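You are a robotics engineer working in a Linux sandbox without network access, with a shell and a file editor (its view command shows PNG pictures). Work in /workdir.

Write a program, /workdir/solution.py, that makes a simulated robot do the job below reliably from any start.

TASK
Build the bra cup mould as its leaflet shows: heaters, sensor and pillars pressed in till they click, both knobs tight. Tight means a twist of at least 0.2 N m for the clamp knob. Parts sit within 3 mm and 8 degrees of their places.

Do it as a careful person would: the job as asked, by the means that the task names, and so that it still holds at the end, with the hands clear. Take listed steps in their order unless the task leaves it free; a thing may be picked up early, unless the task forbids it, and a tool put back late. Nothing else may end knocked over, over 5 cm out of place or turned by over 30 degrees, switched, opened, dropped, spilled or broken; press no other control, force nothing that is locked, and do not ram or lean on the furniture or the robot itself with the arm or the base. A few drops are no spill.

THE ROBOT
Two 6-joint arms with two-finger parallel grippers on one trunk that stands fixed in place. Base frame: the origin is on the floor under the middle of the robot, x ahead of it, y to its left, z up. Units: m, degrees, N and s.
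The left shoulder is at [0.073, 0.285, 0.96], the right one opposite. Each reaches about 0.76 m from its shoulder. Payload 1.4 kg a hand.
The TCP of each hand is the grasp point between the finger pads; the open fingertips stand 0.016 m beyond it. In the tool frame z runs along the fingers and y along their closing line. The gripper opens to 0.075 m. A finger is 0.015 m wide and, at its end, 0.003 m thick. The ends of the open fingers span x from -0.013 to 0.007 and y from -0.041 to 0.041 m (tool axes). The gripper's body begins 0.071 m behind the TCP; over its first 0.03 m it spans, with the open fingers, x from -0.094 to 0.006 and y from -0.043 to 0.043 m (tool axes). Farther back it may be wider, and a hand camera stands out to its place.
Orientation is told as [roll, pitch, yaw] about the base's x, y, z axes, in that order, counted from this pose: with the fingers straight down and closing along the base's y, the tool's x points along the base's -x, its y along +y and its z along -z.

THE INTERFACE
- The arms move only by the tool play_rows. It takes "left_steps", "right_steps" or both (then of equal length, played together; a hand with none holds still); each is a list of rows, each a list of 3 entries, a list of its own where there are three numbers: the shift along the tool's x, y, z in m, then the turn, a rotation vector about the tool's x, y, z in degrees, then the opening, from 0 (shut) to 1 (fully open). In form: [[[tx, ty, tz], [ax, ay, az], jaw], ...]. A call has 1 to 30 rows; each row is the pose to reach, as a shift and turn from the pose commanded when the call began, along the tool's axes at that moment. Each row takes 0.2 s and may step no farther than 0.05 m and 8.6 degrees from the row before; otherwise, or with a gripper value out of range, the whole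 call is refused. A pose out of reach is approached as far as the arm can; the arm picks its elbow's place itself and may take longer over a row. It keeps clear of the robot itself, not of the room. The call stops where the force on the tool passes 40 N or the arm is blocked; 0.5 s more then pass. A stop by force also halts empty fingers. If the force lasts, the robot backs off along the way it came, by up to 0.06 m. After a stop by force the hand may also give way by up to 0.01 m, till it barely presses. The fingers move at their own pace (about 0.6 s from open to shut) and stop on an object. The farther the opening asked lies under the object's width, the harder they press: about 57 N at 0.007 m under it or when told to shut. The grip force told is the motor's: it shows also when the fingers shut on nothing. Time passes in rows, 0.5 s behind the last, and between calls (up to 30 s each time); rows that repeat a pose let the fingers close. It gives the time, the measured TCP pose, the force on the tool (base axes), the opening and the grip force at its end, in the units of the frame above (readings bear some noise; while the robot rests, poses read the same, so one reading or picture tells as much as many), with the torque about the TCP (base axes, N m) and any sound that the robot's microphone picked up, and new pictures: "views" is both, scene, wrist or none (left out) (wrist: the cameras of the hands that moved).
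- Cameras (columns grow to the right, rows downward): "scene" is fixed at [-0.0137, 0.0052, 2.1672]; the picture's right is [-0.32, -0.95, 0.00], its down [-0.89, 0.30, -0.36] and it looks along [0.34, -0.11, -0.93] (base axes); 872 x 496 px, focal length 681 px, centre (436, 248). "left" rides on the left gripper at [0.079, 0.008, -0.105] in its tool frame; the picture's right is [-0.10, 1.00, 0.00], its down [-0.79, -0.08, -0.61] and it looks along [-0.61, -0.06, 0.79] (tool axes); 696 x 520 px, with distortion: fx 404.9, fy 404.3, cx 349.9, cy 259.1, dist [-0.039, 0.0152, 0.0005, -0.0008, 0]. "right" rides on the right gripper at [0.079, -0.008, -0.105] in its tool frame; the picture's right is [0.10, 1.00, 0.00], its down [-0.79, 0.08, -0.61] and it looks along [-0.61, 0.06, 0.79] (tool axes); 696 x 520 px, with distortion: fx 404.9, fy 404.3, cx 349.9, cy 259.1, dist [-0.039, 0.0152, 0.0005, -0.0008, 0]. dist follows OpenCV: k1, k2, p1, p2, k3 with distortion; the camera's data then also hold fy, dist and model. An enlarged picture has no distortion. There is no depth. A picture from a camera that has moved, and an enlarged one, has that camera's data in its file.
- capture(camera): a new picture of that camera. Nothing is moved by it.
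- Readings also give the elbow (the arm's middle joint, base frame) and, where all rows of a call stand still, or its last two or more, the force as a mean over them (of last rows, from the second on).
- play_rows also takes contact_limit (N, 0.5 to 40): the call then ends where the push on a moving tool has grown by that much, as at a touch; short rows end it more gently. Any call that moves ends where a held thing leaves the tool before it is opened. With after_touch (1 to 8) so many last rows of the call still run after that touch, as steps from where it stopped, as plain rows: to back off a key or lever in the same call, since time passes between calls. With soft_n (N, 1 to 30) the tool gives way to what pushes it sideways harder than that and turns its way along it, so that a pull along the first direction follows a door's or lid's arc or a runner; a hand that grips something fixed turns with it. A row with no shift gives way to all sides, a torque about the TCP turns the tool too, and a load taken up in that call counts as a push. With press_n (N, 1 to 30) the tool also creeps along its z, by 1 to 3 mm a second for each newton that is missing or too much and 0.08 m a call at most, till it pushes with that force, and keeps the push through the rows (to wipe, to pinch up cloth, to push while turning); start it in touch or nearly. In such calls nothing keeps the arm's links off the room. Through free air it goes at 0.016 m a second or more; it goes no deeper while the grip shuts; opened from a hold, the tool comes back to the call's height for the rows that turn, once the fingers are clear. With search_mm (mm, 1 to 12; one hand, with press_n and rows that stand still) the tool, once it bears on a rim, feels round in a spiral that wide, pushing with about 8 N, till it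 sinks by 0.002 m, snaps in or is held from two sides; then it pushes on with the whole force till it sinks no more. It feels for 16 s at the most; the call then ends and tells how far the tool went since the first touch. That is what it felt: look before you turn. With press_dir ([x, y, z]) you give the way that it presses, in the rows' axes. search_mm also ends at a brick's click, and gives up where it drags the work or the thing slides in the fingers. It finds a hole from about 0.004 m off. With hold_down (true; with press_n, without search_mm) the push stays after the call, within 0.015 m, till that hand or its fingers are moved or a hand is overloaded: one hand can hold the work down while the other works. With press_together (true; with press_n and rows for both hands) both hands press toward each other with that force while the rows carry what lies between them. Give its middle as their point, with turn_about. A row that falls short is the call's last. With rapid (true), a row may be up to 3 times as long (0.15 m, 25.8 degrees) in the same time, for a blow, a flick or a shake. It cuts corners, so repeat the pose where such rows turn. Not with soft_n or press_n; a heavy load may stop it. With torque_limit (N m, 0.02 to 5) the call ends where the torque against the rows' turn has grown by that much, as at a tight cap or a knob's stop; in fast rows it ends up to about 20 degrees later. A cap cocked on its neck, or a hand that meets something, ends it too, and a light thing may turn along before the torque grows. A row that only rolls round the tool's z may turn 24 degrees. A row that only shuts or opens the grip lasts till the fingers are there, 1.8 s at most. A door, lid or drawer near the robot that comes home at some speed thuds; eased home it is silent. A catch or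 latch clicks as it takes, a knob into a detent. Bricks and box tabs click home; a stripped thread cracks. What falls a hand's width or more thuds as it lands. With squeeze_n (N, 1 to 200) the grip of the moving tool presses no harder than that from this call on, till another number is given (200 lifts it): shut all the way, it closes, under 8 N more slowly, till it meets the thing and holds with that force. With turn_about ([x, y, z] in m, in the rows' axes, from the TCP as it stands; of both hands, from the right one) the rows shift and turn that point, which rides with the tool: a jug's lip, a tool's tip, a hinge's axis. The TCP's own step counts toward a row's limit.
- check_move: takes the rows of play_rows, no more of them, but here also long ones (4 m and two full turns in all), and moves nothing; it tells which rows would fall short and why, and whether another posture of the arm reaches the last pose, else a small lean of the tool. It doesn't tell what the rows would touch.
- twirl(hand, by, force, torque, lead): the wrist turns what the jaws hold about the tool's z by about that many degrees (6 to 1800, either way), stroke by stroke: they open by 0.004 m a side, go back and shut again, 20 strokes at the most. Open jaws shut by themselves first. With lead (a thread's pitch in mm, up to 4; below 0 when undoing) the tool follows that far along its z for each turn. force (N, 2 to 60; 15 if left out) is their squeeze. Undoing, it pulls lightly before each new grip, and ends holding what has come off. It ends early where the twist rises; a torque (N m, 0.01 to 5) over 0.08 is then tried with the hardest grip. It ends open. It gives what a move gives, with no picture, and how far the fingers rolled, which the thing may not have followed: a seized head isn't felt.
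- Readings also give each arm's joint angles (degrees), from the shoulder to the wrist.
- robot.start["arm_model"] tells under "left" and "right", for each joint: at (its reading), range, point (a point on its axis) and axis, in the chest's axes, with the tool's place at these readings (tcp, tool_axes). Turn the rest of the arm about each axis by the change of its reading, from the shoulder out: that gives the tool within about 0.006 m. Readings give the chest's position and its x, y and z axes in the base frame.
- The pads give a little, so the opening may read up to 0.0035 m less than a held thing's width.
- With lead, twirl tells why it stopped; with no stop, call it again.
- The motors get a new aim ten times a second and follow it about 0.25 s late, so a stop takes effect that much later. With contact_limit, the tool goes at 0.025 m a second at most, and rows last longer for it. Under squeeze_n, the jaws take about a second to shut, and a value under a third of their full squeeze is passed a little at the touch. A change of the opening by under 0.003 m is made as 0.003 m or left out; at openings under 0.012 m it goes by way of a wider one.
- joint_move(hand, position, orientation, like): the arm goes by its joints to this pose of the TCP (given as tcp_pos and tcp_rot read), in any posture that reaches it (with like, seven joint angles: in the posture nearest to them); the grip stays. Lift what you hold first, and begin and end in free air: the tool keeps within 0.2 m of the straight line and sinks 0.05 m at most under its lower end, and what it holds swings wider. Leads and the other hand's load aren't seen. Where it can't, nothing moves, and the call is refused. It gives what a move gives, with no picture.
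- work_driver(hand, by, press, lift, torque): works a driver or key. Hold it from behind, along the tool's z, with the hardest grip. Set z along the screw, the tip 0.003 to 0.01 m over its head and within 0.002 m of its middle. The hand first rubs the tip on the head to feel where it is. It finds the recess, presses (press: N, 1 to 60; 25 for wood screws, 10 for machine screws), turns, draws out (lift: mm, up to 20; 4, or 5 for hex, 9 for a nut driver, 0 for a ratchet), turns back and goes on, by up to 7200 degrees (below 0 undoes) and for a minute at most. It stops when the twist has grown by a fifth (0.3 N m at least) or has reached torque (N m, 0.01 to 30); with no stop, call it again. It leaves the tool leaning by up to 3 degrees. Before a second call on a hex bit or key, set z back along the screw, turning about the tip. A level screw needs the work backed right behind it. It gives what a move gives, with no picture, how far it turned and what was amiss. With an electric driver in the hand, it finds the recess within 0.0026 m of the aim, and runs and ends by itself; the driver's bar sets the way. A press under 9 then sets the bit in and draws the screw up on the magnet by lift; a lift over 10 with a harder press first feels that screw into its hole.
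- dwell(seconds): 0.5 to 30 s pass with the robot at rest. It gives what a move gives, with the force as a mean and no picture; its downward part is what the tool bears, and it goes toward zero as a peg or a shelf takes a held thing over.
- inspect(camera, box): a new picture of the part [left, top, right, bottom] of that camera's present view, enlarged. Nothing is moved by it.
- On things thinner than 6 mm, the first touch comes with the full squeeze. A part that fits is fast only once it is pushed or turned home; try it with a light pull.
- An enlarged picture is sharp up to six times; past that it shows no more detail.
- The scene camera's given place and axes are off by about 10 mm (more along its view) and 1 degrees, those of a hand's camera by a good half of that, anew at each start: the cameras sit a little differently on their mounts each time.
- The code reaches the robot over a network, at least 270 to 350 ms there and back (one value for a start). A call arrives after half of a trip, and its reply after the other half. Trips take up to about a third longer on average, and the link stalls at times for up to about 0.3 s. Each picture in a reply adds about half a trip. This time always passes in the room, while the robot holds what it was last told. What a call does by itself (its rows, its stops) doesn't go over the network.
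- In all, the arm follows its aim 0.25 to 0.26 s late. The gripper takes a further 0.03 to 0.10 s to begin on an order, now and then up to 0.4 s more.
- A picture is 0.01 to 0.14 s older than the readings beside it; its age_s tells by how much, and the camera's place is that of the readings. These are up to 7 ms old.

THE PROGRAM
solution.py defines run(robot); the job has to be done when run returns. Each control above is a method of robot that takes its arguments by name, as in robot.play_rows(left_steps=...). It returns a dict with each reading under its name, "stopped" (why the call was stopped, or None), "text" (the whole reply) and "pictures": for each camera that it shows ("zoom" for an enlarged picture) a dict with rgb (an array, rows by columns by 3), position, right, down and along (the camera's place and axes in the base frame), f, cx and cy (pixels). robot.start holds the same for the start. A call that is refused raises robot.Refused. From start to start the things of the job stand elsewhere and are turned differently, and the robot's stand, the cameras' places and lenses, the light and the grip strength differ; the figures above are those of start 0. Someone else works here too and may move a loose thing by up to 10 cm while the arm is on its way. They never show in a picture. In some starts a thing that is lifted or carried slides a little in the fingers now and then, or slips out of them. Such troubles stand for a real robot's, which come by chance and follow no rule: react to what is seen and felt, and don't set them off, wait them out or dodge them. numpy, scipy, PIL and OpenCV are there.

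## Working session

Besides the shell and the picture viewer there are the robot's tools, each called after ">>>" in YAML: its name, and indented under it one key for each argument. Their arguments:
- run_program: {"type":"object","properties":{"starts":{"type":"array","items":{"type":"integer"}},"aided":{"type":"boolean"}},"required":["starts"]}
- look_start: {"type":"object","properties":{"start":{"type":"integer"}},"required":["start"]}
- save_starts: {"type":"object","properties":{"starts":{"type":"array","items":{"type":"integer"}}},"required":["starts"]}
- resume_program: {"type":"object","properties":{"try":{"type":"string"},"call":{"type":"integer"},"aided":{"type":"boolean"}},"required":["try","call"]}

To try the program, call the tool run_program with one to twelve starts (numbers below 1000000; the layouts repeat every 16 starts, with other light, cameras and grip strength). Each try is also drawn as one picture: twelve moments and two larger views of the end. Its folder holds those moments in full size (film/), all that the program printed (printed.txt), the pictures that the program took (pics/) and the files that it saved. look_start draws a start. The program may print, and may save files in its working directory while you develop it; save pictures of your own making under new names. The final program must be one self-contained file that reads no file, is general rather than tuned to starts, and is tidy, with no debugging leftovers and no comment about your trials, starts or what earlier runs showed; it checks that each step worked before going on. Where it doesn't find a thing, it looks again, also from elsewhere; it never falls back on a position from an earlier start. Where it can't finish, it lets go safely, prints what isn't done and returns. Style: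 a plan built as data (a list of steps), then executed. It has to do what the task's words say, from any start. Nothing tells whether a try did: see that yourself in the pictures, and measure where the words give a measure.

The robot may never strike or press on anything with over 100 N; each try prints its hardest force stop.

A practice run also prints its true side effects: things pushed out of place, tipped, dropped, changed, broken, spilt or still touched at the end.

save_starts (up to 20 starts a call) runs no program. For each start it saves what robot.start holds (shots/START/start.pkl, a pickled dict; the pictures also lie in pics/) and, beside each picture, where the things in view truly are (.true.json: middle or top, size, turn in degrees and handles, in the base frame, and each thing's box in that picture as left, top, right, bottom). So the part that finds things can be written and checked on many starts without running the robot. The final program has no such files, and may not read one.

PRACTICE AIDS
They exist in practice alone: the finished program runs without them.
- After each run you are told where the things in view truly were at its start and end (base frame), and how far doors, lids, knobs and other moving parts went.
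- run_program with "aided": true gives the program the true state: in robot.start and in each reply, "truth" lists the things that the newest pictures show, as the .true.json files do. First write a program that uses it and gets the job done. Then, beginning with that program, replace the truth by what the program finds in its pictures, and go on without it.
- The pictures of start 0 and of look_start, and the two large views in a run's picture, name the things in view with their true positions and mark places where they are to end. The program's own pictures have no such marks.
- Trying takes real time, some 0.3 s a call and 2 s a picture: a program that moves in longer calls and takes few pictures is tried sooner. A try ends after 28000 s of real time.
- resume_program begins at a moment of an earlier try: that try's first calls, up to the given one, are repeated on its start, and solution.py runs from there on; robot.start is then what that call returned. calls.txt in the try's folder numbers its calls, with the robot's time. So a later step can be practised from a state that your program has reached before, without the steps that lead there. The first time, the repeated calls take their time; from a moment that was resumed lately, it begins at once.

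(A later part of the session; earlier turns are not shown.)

```bash
cd /workdir; cat dev/src/00_head.py dev/src/50_motion.py
```

```text
"""Builds the bra cup mould of the leaflet with two soft arms.

The world frame is the robot's base frame, levelled on the mould's plate. All lengths are in
metres and all angles in radians. Poses are 4 x 4 matrices, or stacks of them.
"""
import contextlib
import itertools
from dataclasses import dataclass, field, replace
from functools import cached_property, lru_cache

import cv2
import numpy as np
from scipy.optimize import least_squares
from scipy.spatial import cKDTree
from scipy.spatial.transform import Rotation

MM = 0.001
DEG = np.pi / 180
TABLE = 0.74
X, Y, Z = np.eye(3)


class Trouble(Exception):
    """A step did not work as meant."""
# ------------------------------------------------------------------ moving clear of things

# A finger in slices along the tool's z: from, to, back edge, front edge and thickness, in mm.
FINGER_SLICES = np.array([(16, 11, -4, 7, 3.5), (11, 4, -8, 7, 5), (4, -6, -13, 8, 8), (-6, -18, -20, 9, 11),
                          (-18, -30, -29, 10, 15), (-30, -42, -42, 12, 19), (-42, -51, -64, 13, 22),
                          (-51, -66, -93, 15, 26)])


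def hand_solids(opening):
    """Fingers and gripper body in the tool frame."""
    solids = box((-0.094, 0.018), (-0.05, 0.05), (-0.1, -0.066))
    for high, low, back, front, thick in FINGER_SLICES * MM:
        for sense in (-1, 1):
            solids += box((back, front), sorted([sense * opening / 2, sense * (opening / 2 + thick)]), (low, high))
    return solids


def camera_solids(arm):
    return box((-0.01, 0.01), (-0.01, 0.01), (-0.024, 0)).at(arm.given_mount)


def arm_solids(arm, q, hand):
    """Boxes round an arm's links and its camera, with those of its hand."""
    shoulder, elbow, pitch, yaw, tcp = (arm.base @ T for T in link_frames(q))
    thick = (-0.036, 0.036)
    return (box(thick, thick, (0, UPPER_ARM + 0.03)).at(shoulder) + box((-0.06, 0.036), thick, (-0.03, FOREARM + 0.03)).at(elbow)
            + box(thick, thick, (-0.03, WRIST + 0.03)).at(pitch) + box((-0.03, 0.03), (-0.03, 0.03), (-0.03, 0.07)).at(yaw)
            + (hand + camera_solids(arm) + box((-0.02, 0.08), (-0.012, 0.012), (-0.13, -0.112))).at(tcp))


def berth(arm, q):
    """The room round an arm that the other one keeps out of."""
    solids = arm_solids(arm, q, box((-0.094, 0.018), (-0.055, 0.055), (-0.1, 0.01)))
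    return Solids(solids.poses, solids.halves + 0.05, solids.rounds)


def skin(solids, spacing=9 * MM):
    """Points that cover the surface of some solids."""
    points = []
    for T, half, is_round in zip(solids.poses, solids.halves, solids.rounds):
        local = np.stack(grid(*[np.linspace(-1, 1, int(2 * h / spacing) + 2) for h in half]), 1)
        local = local[np.abs(local).max(1) > 0.999]
        if is_round:
            local[:, :2] = unit(local[:, :2]) * np.abs(local[:, :2]).max(1, keepdims=True)
        points.append(apply(T, local * half))
    return np.concatenate(points)


@lru_cache(maxsize=64)
def hand_balls(arm, opening):
    """Balls (x, y, z, radius) in the tool frame that cover the hand and its camera with a margin."""
    points = np.unique(np.round(skin(hand_solids(opening), 14 * MM) / (2 * MM)), axis=0, return_index=True)[1]
    points = skin(hand_solids(opening), 14 * MM)[points]
    camera = camera_solids(arm)
    rod = np.linspace(camera.poses[0, :3, 3], [-0.02, 0, -0.122], 9)[1:]
    motor = np.linspace([-HAND_OFFSET, 0, -0.11], [-HAND_OFFSET, 0, -HAND_LENGTH], 4)
    return np.vstack([np.c_[group, np.broadcast_to(radius, len(group))] for group, radius in (
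        (points, np.clip(-0.03 * points[:, 2], 0, 3 * MM)), (skin(camera, 0.02), 2.5 * MM), (rod, 0.012), (motor, 0.036))])


def laden_balls(arm, opening):
    """The hand's balls with those of the thing that it holds."""
    if not arm.held:
        return hand_balls(arm, opening)
    load = skin(arm.held.kind.shape.solids.at(inverse(arm.grasp.pose)), max(9 * MM, arm.held.kind.size / 6))
    return np.r_[hand_balls(arm, opening), np.c_[load, np.zeros(len(load))]]


def lowest(arm, q, balls):
    """The height of the lowest of the tool's balls, for each q."""
    tcp = arm.base @ forward(q)
    return np.min(tcp[..., 2, :3] @ balls[:, :3].T - balls[:, 3], -1) + tcp[..., 2, 3]


def clearance(arm, q, solids, balls):
    """The least gap between the arm with these balls on its tool and the solids, for each q."""
    _, elbow, pitch, yaw, tcp = (arm.base @ T for T in link_frames(q))
    links = np.stack([yaw[:, :3, 3]] + [pitch[:, :3, 3] * (1 - k) + elbow[:, :3, 3] * k for k in (0, 0.2, 0.4, 0.6)], 1)
    points = np.concatenate([apply(tcp, balls[:, :3]), links], 1)
    radii = np.r_[balls[:, 3], np.full(links.shape[1], 0.04)]
    gaps = np.empty(points.shape[:2])
    for group, far in ((radii < 0.01, 0.035), (radii >= 0.01, 0.07)):
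        gaps[:, group] = solids.distance(points[:, group], far) - radii[group]
    return gaps.min(1)


def joint_path(corners, stride=0.03):
    """Joint angles through some corners, in even steps that ease off at both ends."""
    weights = np.array([0.55, 0.55, 0.4, 0.3, 0.3, 0.25])
    lengths = np.r_[0, np.cumsum(np.linalg.norm(np.diff(corners, axis=0) * weights, axis=1) + 1e-9)]
    count = int(lengths[-1] / stride) + 2
    even = np.arange(1, count + 1) / count
    along = lengths[-1] * (even - np.sin(2 * np.pi * even) / (2 * np.pi) * min(1.0, 6 / count))
    return np.stack([np.interp(along, lengths, column) for column in np.transpose(corners)], 1)


def route(arm, start, goal, solids, balls, chance):
    """A joint path that keeps clear, by lifting at the shoulder, folding the arm or swerving on the way."""
    def detours(q):
        lifted = [q - [0, angle * DEG, 0, 0, 0, 0] for angle in (0, 5, 11, 20)]
        return lifted + [q + share * (arm.rest - q) * [0, 1, 1, 1, 1, 0] for share in (0.5, 1.0)]

    ends, ups, downs = np.array([start, goal]), detours(start), detours(goal)
    pairs = sorted(itertools.product(range(6), repeat=2), key=sum)
    ways = [[ups[a], downs[b]] for a, b in pairs] + [[ups[a], arm.rest, downs[b]] for a, b in pairs[:10]]
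    ways += [[ups[a], (ups[k] + downs[k]) / 2 + chance.normal(size=6) * (8 + 3 * k) * DEG, downs[b] + chance.normal(size=6) * 2 * b * DEG]
             for a, b, k in chance.integers([6, 6, 5], size=(1000, 3)) // np.repeat([[2, 2, 1], [1, 1, 1]], [200, 800], 0)]
    end_gaps, end_heights = clearance(arm, ends, solids, balls) - 2 * MM, lowest(arm, ends, balls) - 3 * MM
    best, best_merit = None, -np.inf
    for count, way in enumerate(ways):
        handicap = count * 0.1 * MM
        if best_merit >= -handicap or count > 100 and best is not None:
            break
        corners = np.array([start, *way, goal])
        path = joint_path(corners, 0.014)
        away = np.linalg.norm(forward(path)[:, None, :3, 3] - forward(ends)[:, :3, 3], axis=2)
        spare = (lowest(arm, path, balls) - np.minimum((end_heights + 0.5 * np.maximum(away - 0.02, 0)).min(1), TABLE + 0.07)).min()
        if spare > max(best_merit + handicap, -0.01) and arm.room(corners).min() >= min(0.0, arm.room(ends).min()):
            gaps = clearance(arm, path, solids, balls)
            least, ample = ((gaps - np.minimum((end_gaps + slope * away).min(1), 0.02)).min() for slope in (0.2, 0.45))
            if least > -0.01 and min(spare, ample, 0.0) - handicap > best_merit:
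                best, best_merit = joint_path(corners), min(spare, ample, 0.0) - handicap
    return best


def viewpoints(arm, targets, distances, slants, solids, chance):
    """Joint angles, drawn by chance, from which the camera sees a target a little above the fingertips."""
    count = 6000
    heading, spin = chance.uniform(-np.pi, np.pi, (2, count))
    cameras = (shift(*chance.choice(targets, count).T) @ tool_axes(heading, chance.uniform(*slants, count) * DEG, spin)
               @ shift(z=-chance.uniform(*distances, count)) @ rot("x", -14 * DEG))
    q = arm.solve(cameras @ inverse(arm.mount))
    q = q[arm.room(q) > 6 * DEG][:150]
    balls = hand_balls(arm, FULL_OPENING)
    return q[(clearance(arm, q, solids, balls) > 0.025) & (lowest(arm, q, balls) > TABLE + 0.05)]


def watching_posture(arm, point):
    """A folded posture in which the camera sees a point well above the fingers."""
    def misfit(q):
        x, y, z = apply(inverse(arm.base @ forward(q) @ arm.mount), point[None])[0]
        return np.r_[np.arctan2([x, y], z) / (2 * DEG) + [0, 8], (q - FOLDED) / ([10, 5, 5, 4, 15, 30] * np.array(DEG))]

    return least_squares(misfit, FOLDED, bounds=arm.limits + arm.errors[6:12] + [[4 * DEG], [-4 * DEG]]).x
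```

```bash
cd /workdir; cat dev/src/60_bench.py
```

```text
# ------------------------------------------------------------------ the bench


class Bench:
    """What is known of the work table, and how the arms move over it and look at it."""

    def __init__(self, robot):
        self.arms = [Arm(robot, side) for side in ("right", "left")]
        self.mould = self.table = None
        self.front = -0.2
        self.leaflet = Solids()
        self.unknown = box((0.22, 1.2), (-1.0, 0.7), (TABLE, 0.85))
        self.things = []
        self.spots = self.bare = self.rack_home = None
        self.table_tones = {arm.side: [] for arm in self.arms}
        self.last_pictures = {}
        self.chance = np.random.default_rng(0)
        self.setbacks, self.troubled = 0, False

    @property
    def time(self):
        return max(arm.reply["time"] for arm in self.arms)

    def loose(self, kind):
        return [thing for thing in self.things if thing.kind is kind and not thing.done]

    def fitted(self, kind):
        return sum(thing.kind is kind and thing.done for thing in self.things)

    @contextlib.contextmanager
    def supposing(self, without=(), more=()):
        """For a while, take it that some things are gone and others are there."""
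        things = self.things
        self.things = [thing for thing in things if thing not in without] + list(more)
        try:
            yield
        finally:
            self.things = things

    def guests(self, host):
        return [thing for thing in self.things if thing.host is host]

    def solids(self, without=()):
        """Everything on the table."""
        return sum((thing.solids for thing in self.things if thing not in without and not self.holder(thing)), self.leaflet)

    def holder(self, thing):
        return next((arm for arm in self.arms if arm.held is thing), None)

    def other(self, arm):
        return self.arms[arm is self.arms[0]]

    def nearest_arm(self, point):
        """The arm to look at a point with: a near one, and rather the one that is at work."""
        return min(self.arms, key=lambda arm: np.linalg.norm(point - arm.base[:3, 3]) + 0.12 * self.folded(arm))

    def folded(self, arm):
        return np.abs(arm.joints - arm.rest).max() < 8 * DEG

    def obstacles(self, arm, without=()):
        """All but the table top that this arm has to keep off."""
        edge = min(0.18, self.table[0, 3] + self.front - 0.05) if self.mould else 0.18
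        platform = box((-0.2, edge), (-0.47, 0.47), (0.835, 0.9))
        solids = TRUNK + platform + berth(self.other(arm), self.other(arm).rest) + self.unknown + self.solids(without)
        return solids + NEIGHBOURS.at(self.table) if self.mould else solids

    def on_table(self, points, margin=0.0):
        x, y, _ = apply(inverse(self.table), points).T
        return (x > self.front + margin) & (x < self.front + TABLE_DEPTH - margin) & (y > margin - 0.68) & (y < 0.51 - margin)

    def set_pose(self, thing, T):
        """Note a thing's pose; what sits in it goes along."""
        for guest in self.guests(thing):
            guest.pose = T @ inverse(thing.pose) @ guest.pose
        thing.pose = T

    def shape_of(self, host):
        """A host with what sits in it; a spring there only hides things."""
        shape = host.kind.shape
        for guest in self.guests(host):
            part = Shape(SPRING.shape.solids) if guest.kind is SPRING else guest.kind.shape
            shape = shape.plus(part, (inverse(host.pose) @ guest.pose)[:3, 3])
        return shape

    # ---- moving

    def travel(self, arm, goals, opening=None):
        """Take an arm through free air to the first of some postures that it can get to."""
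        self.fold(self.other(arm))
        self.steer(arm, goals, arm.opening if opening is None else opening)

    def fold(self, arm):
        if not self.folded(arm):
            self.steer(arm, [arm.rest], arm.opening)

    def back_off(self, arm, opening):
        """Where an empty hand, or its fingers on their way to an opening, would be close to something, draw it away."""
        solids, present = self.obstacles(arm), hand_balls(arm, arm.opening)
        sweep = np.vstack([present, hand_balls(arm, (arm.opening + opening) / 2), hand_balls(arm, opening)])
        if clearance(arm, arm.joints[None], solids, sweep)[0] < 0.01 or lowest(arm, arm.joints, sweep) < TABLE + 0.015:
            ends = [raised(arm.tool @ shift(z=-back * MM), up * MM) for back, up in ((0, 50), (30, 30), (55, 0), (15, 15))]
            paths = [path for end in ends if arm.room(path := arm.solve(between(arm.tool, end, 5))).min() > 0]
            merits = [np.sum(np.minimum(clearance(arm, path, solids, sweep), 0.01) + 3 * np.minimum(clearance(arm, path, solids, present), 0.004))
                      for path in paths]
            if paths:
                with contextlib.suppress(Trouble):
                    arm.follow(paths[np.argmax(merits)])

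    def steer(self, arm, goals, opening):
        if abs(opening - arm.opening) > 5 * MM:
            self.back_off(arm, opening)
        balls, other = laden_balls(arm, max(arm.width, opening)), self.other(arm)
        solids = self.obstacles(arm) + (Solids() if self.folded(other) else berth(other, other.joints))
        for goal in goals[:6]:
            if arm.lost:
                arm.resync()
            path = route(arm, arm.joints, goal, solids, balls, self.chance)
            if path is not None:
                arm.opening = opening
                try:
                    return arm.follow(path)
                except Trouble:
                    if arm.held:
                        raise
        raise Trouble(f"the {arm.side} arm finds no free way")

    def views_of(self, arm, point, nearest):
        """Postures from which the camera looks down at a point, from about as near as told."""
        for farther in (0.0, 0.05, 0.1, 0.2):
            q = viewpoints(arm, [point], (nearest, nearest + 0.04 + farther), (0, 45 + 100 * farther), self.obstacles(arm), self.chance)
            if len(q) > 20:
                break
        return q

    def view(self, arm, thing, nearest, whim=0.0, like=None):
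        """A picture of a thing from a steep and free place, in a posture like the present or a given one, but for a whim."""
        q = self.views_of(arm, thing.middle, nearest)
        like = (arm.joints if like is None else like) + whim * self.chance.normal(size=6)
        cameras = arm.base @ forward(q) @ arm.mount
        others = self.solids([thing, thing.host, *self.guests(thing)])
        hidden = np.mean([others.hide(cameras[:, :3, 3], point, -3 * MM)
                          for point in apply(thing.pose, np.outer([0.2, 0.8], thing.kind.length * Z))], 0)
        end_on = (thing.kind is PILLAR) * (np.abs(unit(cameras[:, :3, 3] - thing.middle) @ thing.pose[:3, 2]) > np.cos(20 * DEG))
        self.travel(arm, q[np.argsort(np.linalg.norm(q - like, axis=1) + 2 * cameras[:, 2, 2] + 3 * hidden + 2 * end_on)], FULL_OPENING)
        return self.look(arm)

    def look(self, arm):
        picture = arm.look().cover(hand_solids(arm.width).at(arm.tool))
        keep(picture, f"p{arm.robot.n}")  # dev
        return picture

    def watch(self, arm, host, point):
        """An enlarged picture, set right by a host, of a point where an arm works; the resting arm takes it, if it can."""
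        watcher = self.other(arm)
        wide = self.last_pictures[watcher.side].at(watcher.tool @ watcher.mount)
        middle, size = wide.project(point), np.array(wide.rgb.shape[1::-1])
        if not (self.folded(watcher) and wide.sees(middle) and np.linalg.norm(point - wide.eye) < 1.0):
            return []
        half = size * np.clip(0.1 / np.linalg.norm(point - wide.eye), 0.1, 0.2)
        middle = np.clip(middle, half, size - half)
        screen = arm_solids(arm, arm.joints, hand_solids(arm.width)) + hand_solids(watcher.width).at(watcher.tool)
        picture = watcher.zoom(np.r_[middle - half, middle + half]).cover(screen)
        keep(picture, f"p{arm.robot.n}")  # dev
        return self.set_right(picture, host, held_solids(arm))

    def fit_host(self, host, picture, others, axes=None):
        """Fit the plate or a rack where it is thought to be, or up to 2 cm from there along the first two of some axes."""
        shape, others = self.shape_of(host), self.solids([host] + self.guests(host)) + others
        if axes is None:
            return fit_outline([picture], shape, host.pose, freedom([3, 3, 1.5], [0.2, 0.2, 0.8]), 6 * MM, others)
        offsets = np.stack(grid(*[np.arange(-20, 21, 2) * MM] * 2, [0.0]), 1) @ axes.T
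        guess = search_outline([picture], shape, host.pose[None], offsets, 1.5 * MM, 1)[0][1]
        return fit_outline([picture], shape, guess, freedom([3, 3, 3], [0.4, 0.4, 0.8]), 3 * MM, others)

    def set_right(self, picture, host, others):
        """The picture with its camera placed so that a host shows where it is known to be; none, where it does not show."""
        fit = self.fit_host(host, picture, others, picture.place[:3, :3])
        log("watch", host.kind.name, round(fit.support, 2), fit.count, mm(difference(fit.pose, host.pose)))  # dev
        if fit.support < (0.35 if fit.count > 300 else 0.4) or fit.count < 60:
            return []
        return [picture.at(host.pose @ inverse(fit.pose) @ picture.place).cover(picture.screen)]

    # ---- calibrating on the plate

    def see_plate(self, picture, slack):
        """The plate's pose as its holes show in this picture, or None."""
        holes = np.multiply(PLATE_HOLES, MM)
        T, matched = match_holes(picture, holes, PLATE_TOP, slack, self.mould.pose if self.mould else None)
        if len(matched) < 5:
            return None
        points = np.c_[holes[list(matched), :2], np.zeros(len(matched))]
        pixels, twists = np.array(list(matched.values())), freedom([30] * 3, [5] * 3)
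        amounts = least_squares(lambda a: np.r_[(picture.project(apply(moved(T, twists @ a), points)) - pixels).ravel(), a],
                                np.zeros(6), loss="soft_l1").x
        fit = fit_outline([picture], PLATE.shape, moved(T, twists @ amounts), freedom([5] * 3, [1.5] * 3), 3 * MM)
        return fit.pose if fit.support > 0.55 else None

    def find_plate(self, arm):
        for x, y in ((0.52, -0.07), (0.45, -0.2), (0.62, -0.1), (0.45, 0.05)) * 2:
            q = viewpoints(arm, [(x, y, PLATE_TOP)], (0.38, 0.44), (15, 45), self.obstacles(arm), self.chance)
            if len(q):
                self.travel(arm, q[np.abs(q - arm.joints).sum(1).argsort()])
                picture = self.look(arm)
                T = self.see_plate(picture, 0.2)
                if T is not None:
                    self.mould = Thing(PLATE, flat(T, PLATE_TOP), sure=True, done=True)
                    self.things.append(self.mould)
                    arm.calibrate(self.mould.pose @ inverse(T) @ picture.place)
                    self.centre_on(arm)
                    return
        raise Trouble("the plate is not in sight")

    def centre_on(self, arm):
        """Shift and turn the world frame so that this arm's base lies where the robot tells it."""
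        change = flat(arm.given_base) @ inverse(flat(arm.base @ rot("z", arm.errors[6])))
        self.mould.pose = change @ self.mould.pose
        arm.views = [(joints, change @ place) for joints, place in arm.views]
        arm.calibrate(arm.views.pop()[1])
        self.table, self.leaflet = self.mould.pose, WIDE_LEAFLET.at(self.mould.pose)

    def calibrate(self, arm, count=9):
        """Look at the plate from postures that differ much and fit the arm's errors; give the pictures."""
        taken, pictures = [arm.joints], []
        for attempt in range(2 * count):
            q = self.views_of(arm, self.mould.middle, 0.36 - 0.035 * min(len(arm.views), 3))
            novelty = np.linalg.norm((q[:, None] - taken) * [2, 1, 1, 1, 1, 0.5], axis=2).min(1)
            steep = -(arm.base @ forward(q) @ arm.mount)[:, 2, 2]
            self.travel(arm, q[np.argsort(-novelty if arm.views else 0.3 * np.abs(q[:, 4]) - steep - attempt * novelty)])
            taken.append(arm.joints)
            picture = self.look(arm)
            T = self.see_plate(picture, 0.2 if len(arm.views) < 3 else 0.06)
            log(arm.side, attempt, None if T is None else mm(difference(T, self.mould.pose)))  # dev
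            if T is not None:
                arm.calibrate(self.mould.pose @ inverse(T) @ picture.place)
                pictures.append(picture)
                if arm is self.arms[0]:
                    self.centre_on(arm)
            if len(arm.views) >= count:
                break
        if len(pictures) < 5:
            raise Trouble(f"the {arm.side} camera does not make out the plate")
        self.last_pictures[arm.side] = pictures[-1]
        arm.rest = watching_posture(arm, self.mould.middle + 0.02 * Z)
        return [p.at(place).cover(p.screen.at(place @ inverse(p.place)))
                for p, (_, place) in zip(pictures, arm.views[-len(pictures):])]

    def find_leaflet(self, pictures):
        """Place the leaflet, and by it the table's edges."""
        offsets = np.stack(grid(np.arange(-0.05, 0.051, 0.004), np.arange(-0.08, 0.081, 0.005), [0.0]), 1)
        plate = flat(self.mould.pose, TABLE)
        guesses = search_outline(pictures, LEAFLET, plate @ shift(0.148) @ rot("z", np.arange(-10, 11) * DEG), offsets, 3 * MM, 3)
        fit = max((fit_outline(pictures, LEAFLET, T, freedom([3, 3, 1], [0.1, 1, 0.7]), 4 * MM) for _, T in guesses),
                  key=lambda fit: fit.support)
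        log("leaflet", fit.support, fit.count, mm(difference(fit.pose, self.mould.pose)))  # dev
        if fit.support > 0.4:
            self.leaflet = LEAFLET.solids.at(flat(fit.pose, TABLE))
        self.front = (inverse(plate) @ fit.pose)[0, 3] - LEAFLET_SETBACK
        spots = np.stack(grid(np.arange(0.1, 1.1, 0.015), np.arange(-1.0, 0.7, 0.015), [TABLE]), 1)
        self.spots = spots[self.on_table(spots, -0.03) & (self.leaflet.distance(spots) > 0.005)]
        self.bare = np.zeros(len(self.spots))

    # ---- finding the parts

    def sight(self, picture, eye, axes):
        """How well a camera like this picture's would show each spot of the table from a place."""
        rays = self.spots + 0.015 * Z - eye
        length = np.linalg.norm(rays, axis=1)
        pixels = picture.project(picture.eye + rays @ axes @ picture.place[:3, :3].T)
        return (picture.sees(pixels) * picture.sample(picture.open_view, pixels[None])[0]
                * np.clip((-rays[:, 2] / length - 0.35) / 0.35, 0, 1) * np.clip((0.6 - length) / 0.17, 0, 1))

    def scan(self, need, least):
        """Pictures from the places that show most of the spots that need a look."""
        need = need * (self.solids().distance(self.spots + 0.01 * Z) > 0)
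        arm = min(self.arms, key=self.folded)
        for _ in range(24):
            options = []
            for hand in (arm, self.other(arm)) if need.max() > 0.3 else ():
                q = viewpoints(hand, self.spots[need > 0.3], (0.3, 0.45), (0, 48), self.obstacles(hand), self.chance)
                for joints, camera in zip(q, hand.base @ forward(q) @ hand.mount):
                    gain = np.minimum(need, self.sight(self.last_pictures[hand.side], camera[:3, 3], camera[:3, :3])).sum()
                    options.append((gain / (1 + 0.08 * np.abs(joints - hand.joints).sum() + 0.6 * (hand is not arm)), hand, joints))
            if not options or max(option[0] for option in options) < least:
                return
            options.sort(key=lambda option: -option[0])
            arm = options[0][1]
            self.travel(arm, [joints for _, hand, joints in options if hand is arm], FULL_OPENING)
            picture = self.look(arm)
            shown = self.sight(picture, picture.eye, picture.place[:3, :3])
            hidden = self.solids().hide(self.spots + 0.01 * Z, picture.eye)
            need = np.maximum(0, need - shown * np.where(hidden, 0.4, 1.0))
            self.note_table(picture, arm, (shown > 0) & ~hidden)
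            yield picture

    def note_table(self, picture, arm, shown):
        """Learn the table's colour, and which of its spots are bare."""
        cells = self.spots[:, None] + np.stack(grid([-5, 0, 5], [-5, 0, 5], [0]), 1) * MM
        tones = picture.sample(picture.tone, picture.project(cells))
        self.table_tones[arm.side].append(tones[shown & self.on_table(self.spots, 0.02) & (np.ptp(tones[:, 4], axis=1) < 0.35), 4])
        known = np.concatenate(self.table_tones[arm.side])
        if len(known):
            arm.table_tone[:] = np.median(known, 0)
        hue = np.sort(np.ptp(tones - arm.table_tone, axis=2), 1)[:, -3]
        self.bare += shown * np.where(hue < 0.12, 1.0, -1.0)

    def note(self, thing, others):
        """Note a sighted thing, unless it lies in something or is known better already."""
        hull = np.r_[skin(thing.solids), [thing.middle]]
        twins = [twin for twin in self.things if twin.kind is thing.kind
                 and (twin.solids.distance(hull).min() < -1.5 * MM or np.linalg.norm(twin.middle - thing.middle) < 0.7 * thing.kind.size)]
        if ((thing.host or np.mean(others.distance(hull) < -3 * MM) < 0.02)
                and all(twin.merit < thing.merit and not twin.sure for twin in twins)):
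            self.things = [other for other in self.things if other not in twins] + [thing]

    def detect(self, picture, kind, level=TABLE, witnesses=()):
        """Note the things of a kind that a picture shows on a level. The dark hole for a die is not taken for a knob."""
        others = self.solids(self.loose(kind) + (self.loose(DIE_RACK) if kind is DIE else self.loose(DIE) * (kind is DIE_RACK)))
        holes = [seat.pose[:2, 3] for host in [self.mould, *self.loose(DIE_RACK)] for seat in self.seats(host, DIE) if kind is KNOB]
        points = seeds(picture, kind, level)
        points = points[self.on_table(points, -0.04)]
        if kind.tint:
            points = points[(others.distance(points) > 2 * MM) & ~others.hide(points, picture.eye)]
        if level > TABLE:
            points = points[others.distance(points * [1, 1, 0] + level * Z) < (2 if kind.tint else 40) * MM]
        for fit in sightings(picture, kind, level, points[:24] if kind.tint and kind is not DIE else points, others):
            thing = Thing(kind, rested(kind, fit.pose) if kind.small else fit.pose)
            middle = thing.middle[None] * [1, 1, 0] + level * Z
            if kind is PILLAR:
                likely = like_pillar(picture, fit) and (self.on_table(middle, 0.025) if level == TABLE else others.distance(middle) < 5 * MM)[0]
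            else:
                likely = fit.good and (fit.colour > 0.4 or not kind.patch) and self.on_table(middle, -0.015)[0]
            if likely and all(np.linalg.norm(thing.middle[:2] - hole) > 0.025 for hole in holes):
                thing.merit = borne_out([witness for witness in witnesses if witness is not picture], kind, fit, others)
                self.note(thing, others)

    def detect_seated(self, picture, kind):
        """Note the things of a kind that a picture shows in seats that were taken to be free."""
        for host in [host for host in self.things if (host.kind, kind) in SEATS]:
            for seat in self.seats(host, kind) if self.place_host(host, picture) else ():
                others = self.solids()
                fit = fit_thing([picture], kind, raised(seat.pose, 1.5 * MM), freedom([1, 1, 3], [2, 2, 0.5]), 4 * MM, others)
                if fit.good and (fit.colour > 0.4 or not kind.patch or kind is HEATER and fit.merit > PLAIN):
                    self.note(Thing(kind, seat.pose, fit.merit, host, placed=host is self.mould and self.chance.random() < 0.7), others)

    def surroundings(self, thing):
        """What may hide a thing in a picture."""
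        return self.solids([thing] + (self.loose(DIE_RACK) if thing.kind is DIE else []))

    def place_host(self, host, picture, others=None):
        """Correct the pose of the plate or a rack by a picture; tell whether it shows there."""
        fit = self.fit_host(host, picture, others or Solids())
        if not fit.good and fit.count > 100:
            rival = self.fit_host(host, picture, others or Solids(), np.eye(3))
            fit = rival if rival.good and rival.count > 100 else fit
        log("host", host.kind.name, round(fit.support, 2), fit.count, mm(difference(fit.pose, host.pose)))  # dev
        shows = fit.support > 0.45 and fit.count > 30
        if shows:
            self.set_pose(host, fit.pose)
        return shows

    def locate(self, host):
        """Find the plate or a rack anew after it has moved."""
        arm, shape = self.nearest_arm(host.middle), self.shape_of(host)
        others = self.solids([host] + self.guests(host))
        offsets = np.stack(grid(*[np.arange(-0.114, 0.115, 0.006)] * 2, [0.0]), 1)
        for attempt in range(4):
            turn = 180 if attempt and host is not self.mould else 42
            poses = flat(host.pose, TABLE + host.kind.rests[0][0] * MM) @ rot("z", np.arange(-turn, turn + 1, 3) * DEG)
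            picture = self.view(arm, host, 0.3 + 0.02 * attempt, attempt)
            fits = [fit_outline([picture], shape, T, slack_of(host.kind), 7 * MM, others)
                    for _, T in search_outline([picture], shape, poses, offsets, 4 * MM, 5)]
            fit = max(fits, key=lambda fit: fit.merit)
            log("locate", host.kind.name, round(fit.support, 2), fit.count, mm(difference(fit.pose, host.pose)))  # dev
            unmoved = np.linalg.norm(difference(fit.pose, host.pose) * np.repeat([1, 0.1], 3)) < 0.015
            if fit.support > 0.7 - 0.06 * attempt - 0.15 * unmoved and fit.count > 80:
                host.lost = False
                return self.set_pose(host, fit.pose)
        raise Trouble(f"the {host.kind.name} is not in sight")

    def recheck(self, thing, pictures):
        """Correct a thing's pose by close pictures; tell whether the last one shows it there."""
        kind, others, picture = thing.kind, self.surroundings(thing), pictures[-1]
        if thing.host:
            if not self.place_host(thing.host, picture) and len(pictures) == 1 and thing.host is not self.mould:
                thing.host.lost = True
                raise Trouble(f"the {thing.host.kind.name} is not where it was")
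            fit = fit_thing([picture], kind, thing.pose, freedom([1.5, 1.5, 2 if kind in SNAPS else 0.5], [0.5] * 3), 3 * MM, others)
        else:
            fit = refit(pictures, kind, thing.pose, others)
            level = min((TABLE, PLATE_TOP, FRAME_TOP), key=lambda level: abs(skin(thing.solids)[:, 2].min() - level)) if kind.small else TABLE
            for guess in sightings(picture, kind, level, thing.middle[None], others)[:3] if kind.round else ():
                rival = refit(pictures, kind, guess.pose, others, tries=1)
                if rival.merit > 1.15 * fit.merit:
                    fit = rival
        last = fit_thing([picture], kind, fit.pose, 0.5 * slack_of(kind), 3 * MM, others)
        log("recheck", kind.name, round(fit.support, 2), round(last.support, 2), last.count, round(last.colour, 2), mm(difference(fit.pose, thing.pose)))  # dev
        shows = last.support > (0.4 if len(pictures) == 1 else 0.2)
        if kind is PILLAR and not thing.sure:
            shows = last.good if thing.host else like_pillar(picture, last)
        if shows:
            thing.sure, thing.pose = True, rested(kind, fit.pose) if kind.small and not thing.host else fit.pose
        return shows

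    def missing(self, kind):
        return kind.count - sum(thing.kind is kind and thing.sure for thing in self.things)

    def sift(self, kind, trust, ghosts):
        """Keep the best sighted things of a kind; those with less merit than is trusted have to show from near too."""
        for thing in sorted([thing for thing in self.loose(kind) if not thing.sure], key=lambda thing: -thing.merit):
            if self.missing(kind) > 0 and sum(np.linalg.norm(thing.middle - ghost) < 0.01 for ghost in ghosts) < 2:
                thing.sure = thing.merit > trust or self.recheck(thing, [self.view(self.nearest_arm(thing.middle), thing, 0.17 + kind.size, 0.3)])
                log("sift", kind.name, round(thing.merit, 2), thing.sure, (thing.middle / MM).round())  # dev
            if not thing.sure:
                ghosts.append(thing.middle)
                self.things.remove(thing)

    def survey(self):
        """Look over the whole table, and again for what is missing."""
        pictures = list(self.scan(np.ones(len(self.spots)), 6))
        for kind in (RACK, FRAME, DIE, DIE_RACK, SPRING, KNOB, SENSOR, HEATER):
            for picture in pictures if self.missing(kind) > 0 else ():
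                self.detect(picture, kind, witnesses=pictures)
            for thing in self.loose(kind) if not kind.round else ():
                thing.pose = refit(pictures, kind, thing.pose, self.solids(self.loose(kind))).pose
            self.sift(kind, PLAIN, [])
            if kind is DIE_RACK:
                self.unknown = Solids()
            else:
                self.search(kind)
            for rack in self.loose(RACK) if self.rack_home is None else ():
                self.rack_home = rack.pose
                self.things += [Thing(PILLAR, seat.pose, host=rack, sure=True) for seat in self.seats(rack, PILLAR)]
        log("survey", len(pictures), [(t.kind.name, round(t.merit, 2), (t.middle / MM).round()) for t in self.things])  # dev

    def search(self, kind, near=None):
        """Look for the missing things of a kind: first round a place, if one is given, then all over."""
        distance = np.linalg.norm(self.spots[:, :2] - near[:2], axis=1) if near is not None else np.full(len(self.spots), np.inf)
        ghosts = []
        for need, least in ((distance < 0.15, 2), (distance >= 0, 8), (distance < 0.25, 2)):
            for picture in self.scan(1.0 * need, least) if self.missing(kind) > 0 else ():
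                self.detect_seated(picture, kind)
                for level in (TABLE, PLATE_TOP, FRAME_TOP)[:2 + self.fitted(FRAME) if kind in PARTS else 1]:
                    self.detect(picture, kind, level)
                self.sift(kind, np.inf, ghosts)
                if self.missing(kind) <= 0:
                    return

    def seats(self, host, kind):
        """The host's seats for a kind that are still free."""
        places, height, depth = SEATS[host.kind, kind]
        seats = [Place(shift(x * MM, y * MM, height * MM), depth * MM, host) for x, y in places]
        taken = [guest for guest in self.guests(host) if guest.kind is kind or host is not self.mould]
        return [seat for seat in seats if all(np.linalg.norm((guest.pose - seat.pose)[:2, 3]) > 0.01 for guest in taken)]
```

```bash
cd /workdir; cat dev/src/70_planning.py dev/src/90_plan.py
```

```text
# ------------------------------------------------------------------ choosing grasps

BACK = shift(z=-0.055)
HOVER = 0.022
LEG_COST = 2.5
NO_ZONE = np.zeros((0, 4))


def zone_gaps(solids, zone):
    """How far each ball of a zone is from some solids."""
    return solids.distance(zone[:, :3]) - zone[:, 3]


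def within_reach(bench, spots):
    """Which spots of the table lie near an arm, and not behind the plate or the rack."""
    walls = sum((rack.solids for rack in bench.loose(RACK)), bench.mould.solids)
    eyes = [np.r_[arm.base[:2, 3], TABLE + 0.01] for arm in bench.arms]
    return np.any([(np.linalg.norm(spots - eye, axis=1) < 0.58) & ~walls.hide(spots + 0.01 * Z, eye) for eye in eyes], 0)


def table_places(bench, thing, rest, keep_off):
    """Bare spots of the table where a thing may rest in a certain way, the roomiest first."""
    kind, spots = thing.kind, bench.spots
    others, low = bench.solids([thing]), keep_off[keep_off[:, 2] - keep_off[:, 3] < TABLE + 0.06]
    flawed = (bench.bare <= 0) & ((thing.solids.distance(spots) > 0.025) | (kind is FRAME))
    gaps = np.min([others.distance(spots + 0.012 * Z, 0.1), others.distance(spots + 0.05 * Z, 0.1),
                   cKDTree(low[:, :2]).query(spots[:, :2])[0] - 0.005,
                   cKDTree(spots[flawed & (bench.on_table(spots, 0.02) | kind.round)]).query(spots)[0] + 0.015], 0)
    middles = spots[bench.on_table(spots, 0.033) & ~flawed & within_reach(bench, spots) & (gaps > 0.02)]
    rolls = rest[1] == 90
    headings = np.arange(0, 360 if kind.round else 180, 30 if rolls else 360 if kind.round else 10) * DEG
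    poses = shift(*middles.T)[:, None] @ rot("z", headings)
    hull = np.unique(np.round(apply(rest_pose(*rest), skin(kind.shape.solids, 0.03))[:, :2], 2), axis=0)
    room = gaps[cKDTree(spots).query(apply(poses, np.c_[hull, np.zeros(len(hull))]))[1]].min(2)
    room[room <= 0.012] = 0
    while room.size and room.max() > 0.012:
        best = np.minimum(room, 0.06).mean(1).argmax()
        for T, gap in zip(poses[best], room[best]):
            may_roll_off = rolls and not bench.on_table(apply(T, np.outer([-0.1, 0.1], Y))).all()
            if gap > 0.012:
                yield Place(T @ rest_pose(*rest), cost=2 * np.exp(-gap / 0.02) + 1.5 * may_roll_off + 4 * (kind is PILLAR))
        room[np.linalg.norm(middles - middles[best], axis=1) < 0.1 - 0.3 * kind.size] = 0


def free_places(bench, thing, keep_off=NO_ZONE, hosts=()):
    """Places where a thing may be put down for a while: on the table, or in free holes."""
    kind = thing.kind
    rests = {kind.rests[0], nearest_rest(kind, thing.pose)} if kind.small and kind is not PILLAR else kind.rests[:1]
    places = [place for rest in rests for place in table_places(bench, thing, rest, keep_off)]
    for host in [*bench.loose(RACK), *bench.loose(DIE_RACK), *hosts]:
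        if (host.kind, kind) in SEATS:
            places += [replace(seat, cost=0.8) for seat in bench.seats(host, kind)
                       if np.all(zone_gaps(kind.shape.solids.at(seat.pose), keep_off) > 5 * MM)]
    return places


def sunk_depth(thing):
    """How far a thing has to be lifted till it is free of what it may sit in."""
    return SEATS[thing.host.kind, thing.kind][2] * MM + 2 * MM if thing.host else 0.02 * (thing.kind is DIE)


def stations(tools, depth):
    """The tool's poses at a place, drawn back from it, and lifted off it."""
    return np.array([tools, tools @ BACK, raised(tools, depth + HOVER)])


def reach_costs(arm, tools, depths, least=3 * DEG):
    """What it costs an arm to work with its tool at these poses, whatever stands round them."""
    costs = np.full(tools.shape[:-2], np.inf)
    tilt = np.arccos(np.clip(-tools[..., 2, 2], -1, 1))
    corners = np.c_[arm.given_mount[:3, 3], (0, 0.008, 0.012), (0, -0.008, 0.012), (-0.093, 0.02, -0.051), (-0.093, -0.02, -0.051)]
    hopeful = ((tilt < 63 * DEG) & (tools[..., 2, 3] + np.min(tools[..., 2, :3] @ corners, -1) > TABLE)
               & (np.linalg.norm(tools[..., :2, 3] - arm.base[:2, 3], axis=-1) < 0.76))
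    depths = np.broadcast_to(depths, costs.shape)[hopeful]
    room = arm.room(arm.solve(stations(tools[hopeful], depths))).min(0)
    flat_view = np.maximum(0, (tools[hopeful] @ arm.mount)[:, 2, 2] + 0.5)
    costs[hopeful] = np.where(room > least, np.exp(-room / (8 * DEG)) + np.where(depths > 0, 1.0, 0.3)
                              * ((tilt[hopeful] / (45 * DEG)) ** 2 + flat_view), np.inf)
    return costs


def room_costs(bench, arm, thing, grasp, tools, depth, margin=1.5 * MM):
    """What it costs to work with the tool at these poses among all that stands there."""
    costs = reach_costs(arm, tools, depth, (3 if margin else 0.5) * DEG)
    balls = hand_balls(arm, grasp.opening)
    costs[np.min(tools[:, 2, :3] @ balls[:, :3].T - balls[:, 3], 1) + tools[:, 2, 3] < TABLE - 2.7 * MM + margin] = np.inf
    hopeful = np.flatnonzero(np.isfinite(costs))
    if len(hopeful):
        tools = tools[hopeful]
        poses = np.r_[stations(tools, depth), [tools @ shift(z=-0.025), raised(tools, depth / 2 + 0.008)]]
        gaps = clearance(arm, arm.solve(poses.reshape(-1, 4, 4)), bench.obstacles(arm, [thing]), balls).reshape(len(poses), -1).min(0)
        costs[hopeful] += np.where(gaps > margin - 0.7 * MM, 2.5 * np.exp(-np.maximum(gaps, 0) / (3.5 * MM)), np.inf)
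    return costs


def makeshift_grasps(bench, thing, count=5000):
    """A few grasps, drawn by chance, that just get hold of a small thing where it is awkward to reach."""
    kind, axis, lying = thing.kind, thing.pose[:3, 2], abs(thing.pose[2, 2]) < 0.5
    heading, tilt, roll = bench.chance.uniform([-180, 0, -32], [180, 60, 32], (count, 3)).T * DEG
    tools = tool_axes(heading, tilt, roll * lying)
    along, climbs = np.abs(tools[:, :3, 1] @ axis), np.abs(tools[:, 2, :3]).T
    widths = 2 * kind.radius * np.sqrt(1 - along ** 2) + kind.length * along
    openings = np.round(widths + bench.chance.choice([9 * MM, 14 * MM], count), 3)
    spots = np.where(along > 0.8, kind.length / 2, kind.middle) if lying else kind.length / 2 + np.sign(axis[2]) * (kind.length / 2 - 5 * MM)
    points = thing.pose[:3, 3] + np.outer(spots * np.ones(count), axis)
    bites = np.minimum((points[:, 2] - TABLE - 6 * MM * climbs[0] - (openings / 2 + 3 * MM) * climbs[1] + 2 * MM * climbs[1]) / climbs[2], 6 * MM)
    tools = shift(*points.T) @ tools @ shift(-1 * MM, 0, bites - 16 * MM)
    fees = 1 + 3 * climbs[1] + 2 * along * np.sqrt(1 - along ** 2) - 100 * bites
    grasps = []
    for arm in bench.arms:
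        costs = np.where((bites > 0) & (openings < FULL_OPENING), fees + reach_costs(arm, tools, 0.0), np.inf)
        hopeful = np.flatnonzero(np.isfinite(costs))
        for k in hopeful[np.argsort(costs[hopeful] + bench.chance.uniform(0, 1, len(hopeful)))][:200]:
            grasp = Grasp(inverse(thing.pose) @ tools[k], widths[k], openings[k], fees[k] + 1, firm=False)
            if len(grasps) < 12 and np.isfinite(room_costs(bench, arm, thing, grasp, tools[k, None], 0.0)[0]):
                grasps.append(grasp)
    return grasps


@dataclass
class Leg:
    """The first carry on a thing's way to one of some goals.

    stands tell the whole way: for each taking and each putting the arm, the grasp and the place.
    """
    thing: Thing
    goals: list
    stands: list
    spin: np.ndarray
    cost: float

    def __post_init__(self):
        self.arm, self.grasp, self.place = self.stands[1]
        self.last = len(self.stands) == 2

    def zones(self):
        """For each stand, balls that fill the room which the hand and the thing need there."""
        for number, (arm, grasp, place) in enumerate(self.stands):
            balls = hand_balls(arm, grasp.opening)
            load = skin(self.thing.kind.shape.solids.at(place.pose)) if number else np.zeros((0, 3))
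            yield np.vstack([np.c_[apply(T, balls[:, :3]), balls[:, 3]] for T in stations(place.tool(grasp), place.depth)]
                            + [np.c_[load, np.zeros(len(load))]])


def plan_leg(bench, thing, goals, stops=(), makeshifts=()):
    """The first leg of the cheapest way that takes a thing to one of the goals, perhaps by way of stops."""
    kind, grasps = thing.kind, [*thing.kind.grasps, *makeshifts]
    places = [Place(thing.pose, sunk_depth(thing)), *goals, *stops]
    poses, depths, fees = (np.array([getattr(place, name) for place in places]) for name in ("pose", "depth", "cost"))
    tools = poses[:, None, None] @ (kind.spins @ np.array([grasp.pose for grasp in grasps])[:, None])
    ways = list(itertools.product(bench.arms, grasps))
    costs = np.array([np.concatenate([reach_costs(arm, *place) for arm in bench.arms]) for place in zip(tools, depths)])
    costs[np.ix_((np.abs(poses[:, 2, 2] - poses[0, 2, 2]) > 0.5) | (depths > 0), [not grasp.firm for _, grasp in ways])] = np.inf
    turns = np.linalg.norm(tools[..., :3, :3] - tools[:1, :, :1, :3, :3], axis=(3, 4))
    costs += np.tile(2 * turns * np.array([[not grasp.firm] for grasp in grasps]), (1, 2, 1))
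    whims = np.random.default_rng(bench.setbacks).uniform(0, min(0.4 * bench.setbacks, 1.5), len(ways))
    way_fees = LEG_COST + np.array([grasp.cost for _, grasp in ways]) + whims
    is_goal = np.array([False] + [True] * len(goals) + [False] * len(stops))
    checked = set()
    for _ in range(600):
        best, ahead = costs.min(2), np.where(is_goal, 0.0, np.inf)
        for _ in range(4):
            arrival = best + (ahead + fees)[:, None]
            departure = best + arrival[1:].min(0) + way_fees
            ahead = np.where(is_goal, 0.0, departure.min(1))
        if not np.isfinite(ahead[0]):
            return None
        chain, at = [], 0
        while not is_goal[at] and len(chain) < 8:
            way = departure[at].argmin()
            chain += [(at, way), (at := 1 + arrival[1:, way].argmin(), way)]
        if checked.issuperset(chain):
            log("plan", kind.name, round(ahead[0], 1), len(checked), " ".join(f"{at}{ways[w][0].side[0]}{w % len(grasps)}:{best[at, w]:.1f}" for at, w in chain))  # dev
            spins = [kind.spins[costs[link].argmin()] for link in chain]
            stands = [(*ways[way], places[at].spun(spin)) for (at, way), spin in zip(chain, spins)]
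            return Leg(thing, goals, stands, spins[0], ahead[0])
        for at, way in set(chain) - checked:
            costs[at, way] = room_costs(bench, ways[way][0], thing, ways[way][1], tools[at, way % len(grasps)], depths[at])
            checked.add((at, way))
    return None


def cheapest(legs):
    return min(filter(None, legs), key=lambda leg: leg.cost, default=None)


def plan_carry(bench, things, goals):
    """The first leg that takes one of the things toward a goal: straight there, unless that is awkward."""
    leg = cheapest(plan_leg(bench, thing, goals) for thing in things if goals)
    if goals and (leg is None or leg.cost > 2 * LEG_COST + 1.5):
        hosts = [bench.mould] if goals[0].host is bench.mould and things[0].kind in SNAPS else []
        stops = {thing: free_places(bench, thing, hosts=hosts) for thing in things}
        leg = cheapest(plan_leg(bench, thing, goals, stops[thing]) for thing in things)
        if leg is None:
            leg = cheapest(plan_leg(bench, thing, goals, stops[thing], makeshift_grasps(bench, thing))
                           for thing in things if thing.kind.small and not thing.host)
    return leg
# ------------------------------------------------------------------ the job


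def get_ready(bench):
    """Find the plate, and by it learn each arm's errors and where the leaflet and the table stand."""
    for arm in bench.arms[::-1]:
        arm.resync()
        bench.fold(arm)
    if not bench.mould:
        bench.find_plate(bench.arms[0])
    bench.find_leaflet([picture for arm in bench.arms for picture in bench.calibrate(arm)])


def candidates(bench, kind):
    """The parts of a kind that may be taken next: one that is on the plate, or else all. A missing one is looked for."""
    if not bench.loose(kind):
        bench.search(kind, bench.mould.middle)
    things = sorted(bench.loose(kind), key=lambda thing: thing.host is not bench.mould)
    if not things:
        raise Trouble(f"no {kind.name} is in sight")
    astray = [thing for thing in things if np.all(np.abs(apply(inverse(bench.mould.pose), thing.middle[None])[0, :2]) < [0.08, 0.138])]
    return astray[:1] or things


def seat_choices(bench, things):
    """The seats of the mould that are left for one of these things: the farthest alone, then all."""
    with bench.supposing(things):
        seats = bench.seats(bench.mould, things[0].kind)
    seats.sort(key=lambda seat: -np.linalg.norm((seat.pose - bench.arms[0].base)[:2, 3]))
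    return [seats[:1], seats][:len(seats)]


def shows_seated(bench, thing, picture):
    """Whether a picture shows a part in its seat."""
    with bench.supposing([thing]):
        seat = inverse(bench.mould.pose) @ thing.pose
        bench.place_host(bench.mould, picture, thing.solids)
    thing.pose, kind, others = bench.mould.pose @ seat, thing.kind, bench.solids([thing])
    if kind is SPRING:
        log("sits", "spring", colour_share([picture], kind, thing.pose, others))  # dev
        return colour_share([picture], kind, thing.pose, others) > 0.4
    twists = freedom([1, 1, 4], [1, 1, 0.1]) if kind.small else freedom([2, 2, 3], [3, 3, 1])
    fit = fit_thing([picture], kind, thing.pose, twists, 5 * MM, others)
    off = (fit.pose - thing.pose)[:3, :] @ [0, 0, kind.length / 2, 1]
    tilt = angle_between(fit.pose[:3, 2], thing.pose[:3, 2])
    log("sits", kind.name, round(fit.support, 2), fit.count, (off / MM).round(1), round(tilt / DEG, 1))  # dev
    return (fit.support > 0.5 and fit.count > 12 and np.linalg.norm(off[:2]) < 3 * MM and off[2] < (13 if kind in SNAPS else 7 if kind.small else 3) * MM
            and tilt < (2 if kind is FRAME else 5) * DEG)


def sits_well(bench, thing):
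    """Look whether a part sits in its seat: from where the hand is, then from elsewhere."""
    arm = bench.nearest_arm(thing.middle)
    for attempt in range(4):
        near = not attempt and not bench.folded(arm) and thing.kind is not FRAME
        picture = bench.look(arm) if near else bench.view(arm, thing, 0.14 + thing.kind.size + 0.03 * attempt, attempt / 2)
        if shows_seated(bench, thing, picture):
            return True
    return False


def fit_part(bench, kind, count):
    """Fit parts of a kind to the mould till so many are done."""
    while bench.fitted(kind) < count:
        thing = next((thing for thing in bench.loose(kind) if thing.placed), None)
        if not thing:
            things = candidates(bench, kind)
            thing = move(bench, things, lambda: seat_choices(bench, things))
        if thing.done:
            continue
        if not sits_well(bench, thing):
            thing.lost = True
            raise Trouble(f"the {kind.name} is not in its seat")
        thing.done = press_home(bench, thing) if kind in SNAPS else tighten(bench, thing) if kind is KNOB else True
        if not thing.done:
            thing.placed = kind is KNOB or bench.chance.random() < 0.6
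            raise Trouble(f"the {kind.name} is not home")
    if count == kind.count:
        bench.things = [thing for thing in bench.things if thing not in bench.loose(kind)]


def free_hands(bench):
    """Leave both hands empty and clear of the work."""
    for arm in bench.arms:
        if holds(arm):
            set_down(bench, arm)
        elif arm.held:
            arm.held.pose, arm.held.lost, arm.held = flat(held_pose(arm), TABLE), True, None
        withdraw(bench, arm)


def recover(bench):
    """After a trouble, free the hands and look for what has gone astray."""
    free_hands(bench)
    for thing in [thing for thing in bench.things if thing.lost]:
        if thing.kind not in PARTS:
            bench.locate(thing)
            continue
        bench.things.remove(thing)
        bench.search(thing.kind, thing.middle)
    bench.troubled = False


def fold_arms(bench):
    for arm in bench.arms:
        bench.fold(arm)


PATIENCE = 6000  # the time after which a step is not tried again, in s


@dataclass
class Step:
    name: str
    action: callable
    arguments: tuple = ()
    tries: int = 15
    vital: bool = True


PLAN = [Step("find the plate", get_ready, tries=3),
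        Step("find the parts", Bench.survey, tries=3),
        Step("fetch the parts that lie out of the way", fetch_strays, tries=8, vital=False),
        *(Step(f"fit {kind.name} {number} of {kind.count}", fit_part, (kind, number))
          for kind in PARTS for number in range(1, kind.count + 1)),
        Step("take the hands clear", fold_arms)]


def attempt(bench, step):
    """Do a step, and try again after a trouble; tell whether it was done."""
    for number in range(step.tries):
        bench.setbacks = number
        if number and bench.time > PATIENCE:
            break
        try:
            if bench.troubled:
                recover(bench)
            step.action(bench, *step.arguments)
            return True
        except Exception as trouble:
            bench.troubled = True
            print(f"{step.name}: {trouble}")
            note_trouble(bench, step, trouble)  # dev
    return not step.vital


def run(robot):
    bench = Bench(robot)
    for number, step in enumerate(PLAN):
        if not attempt(bench, step):
            for ending in (free_hands, free_hands, fold_arms):
                    ending(bench)
            print("Not done:", ", ".join(step.name for step in PLAN[number:]))
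            return
    print("The mould is built.")
```

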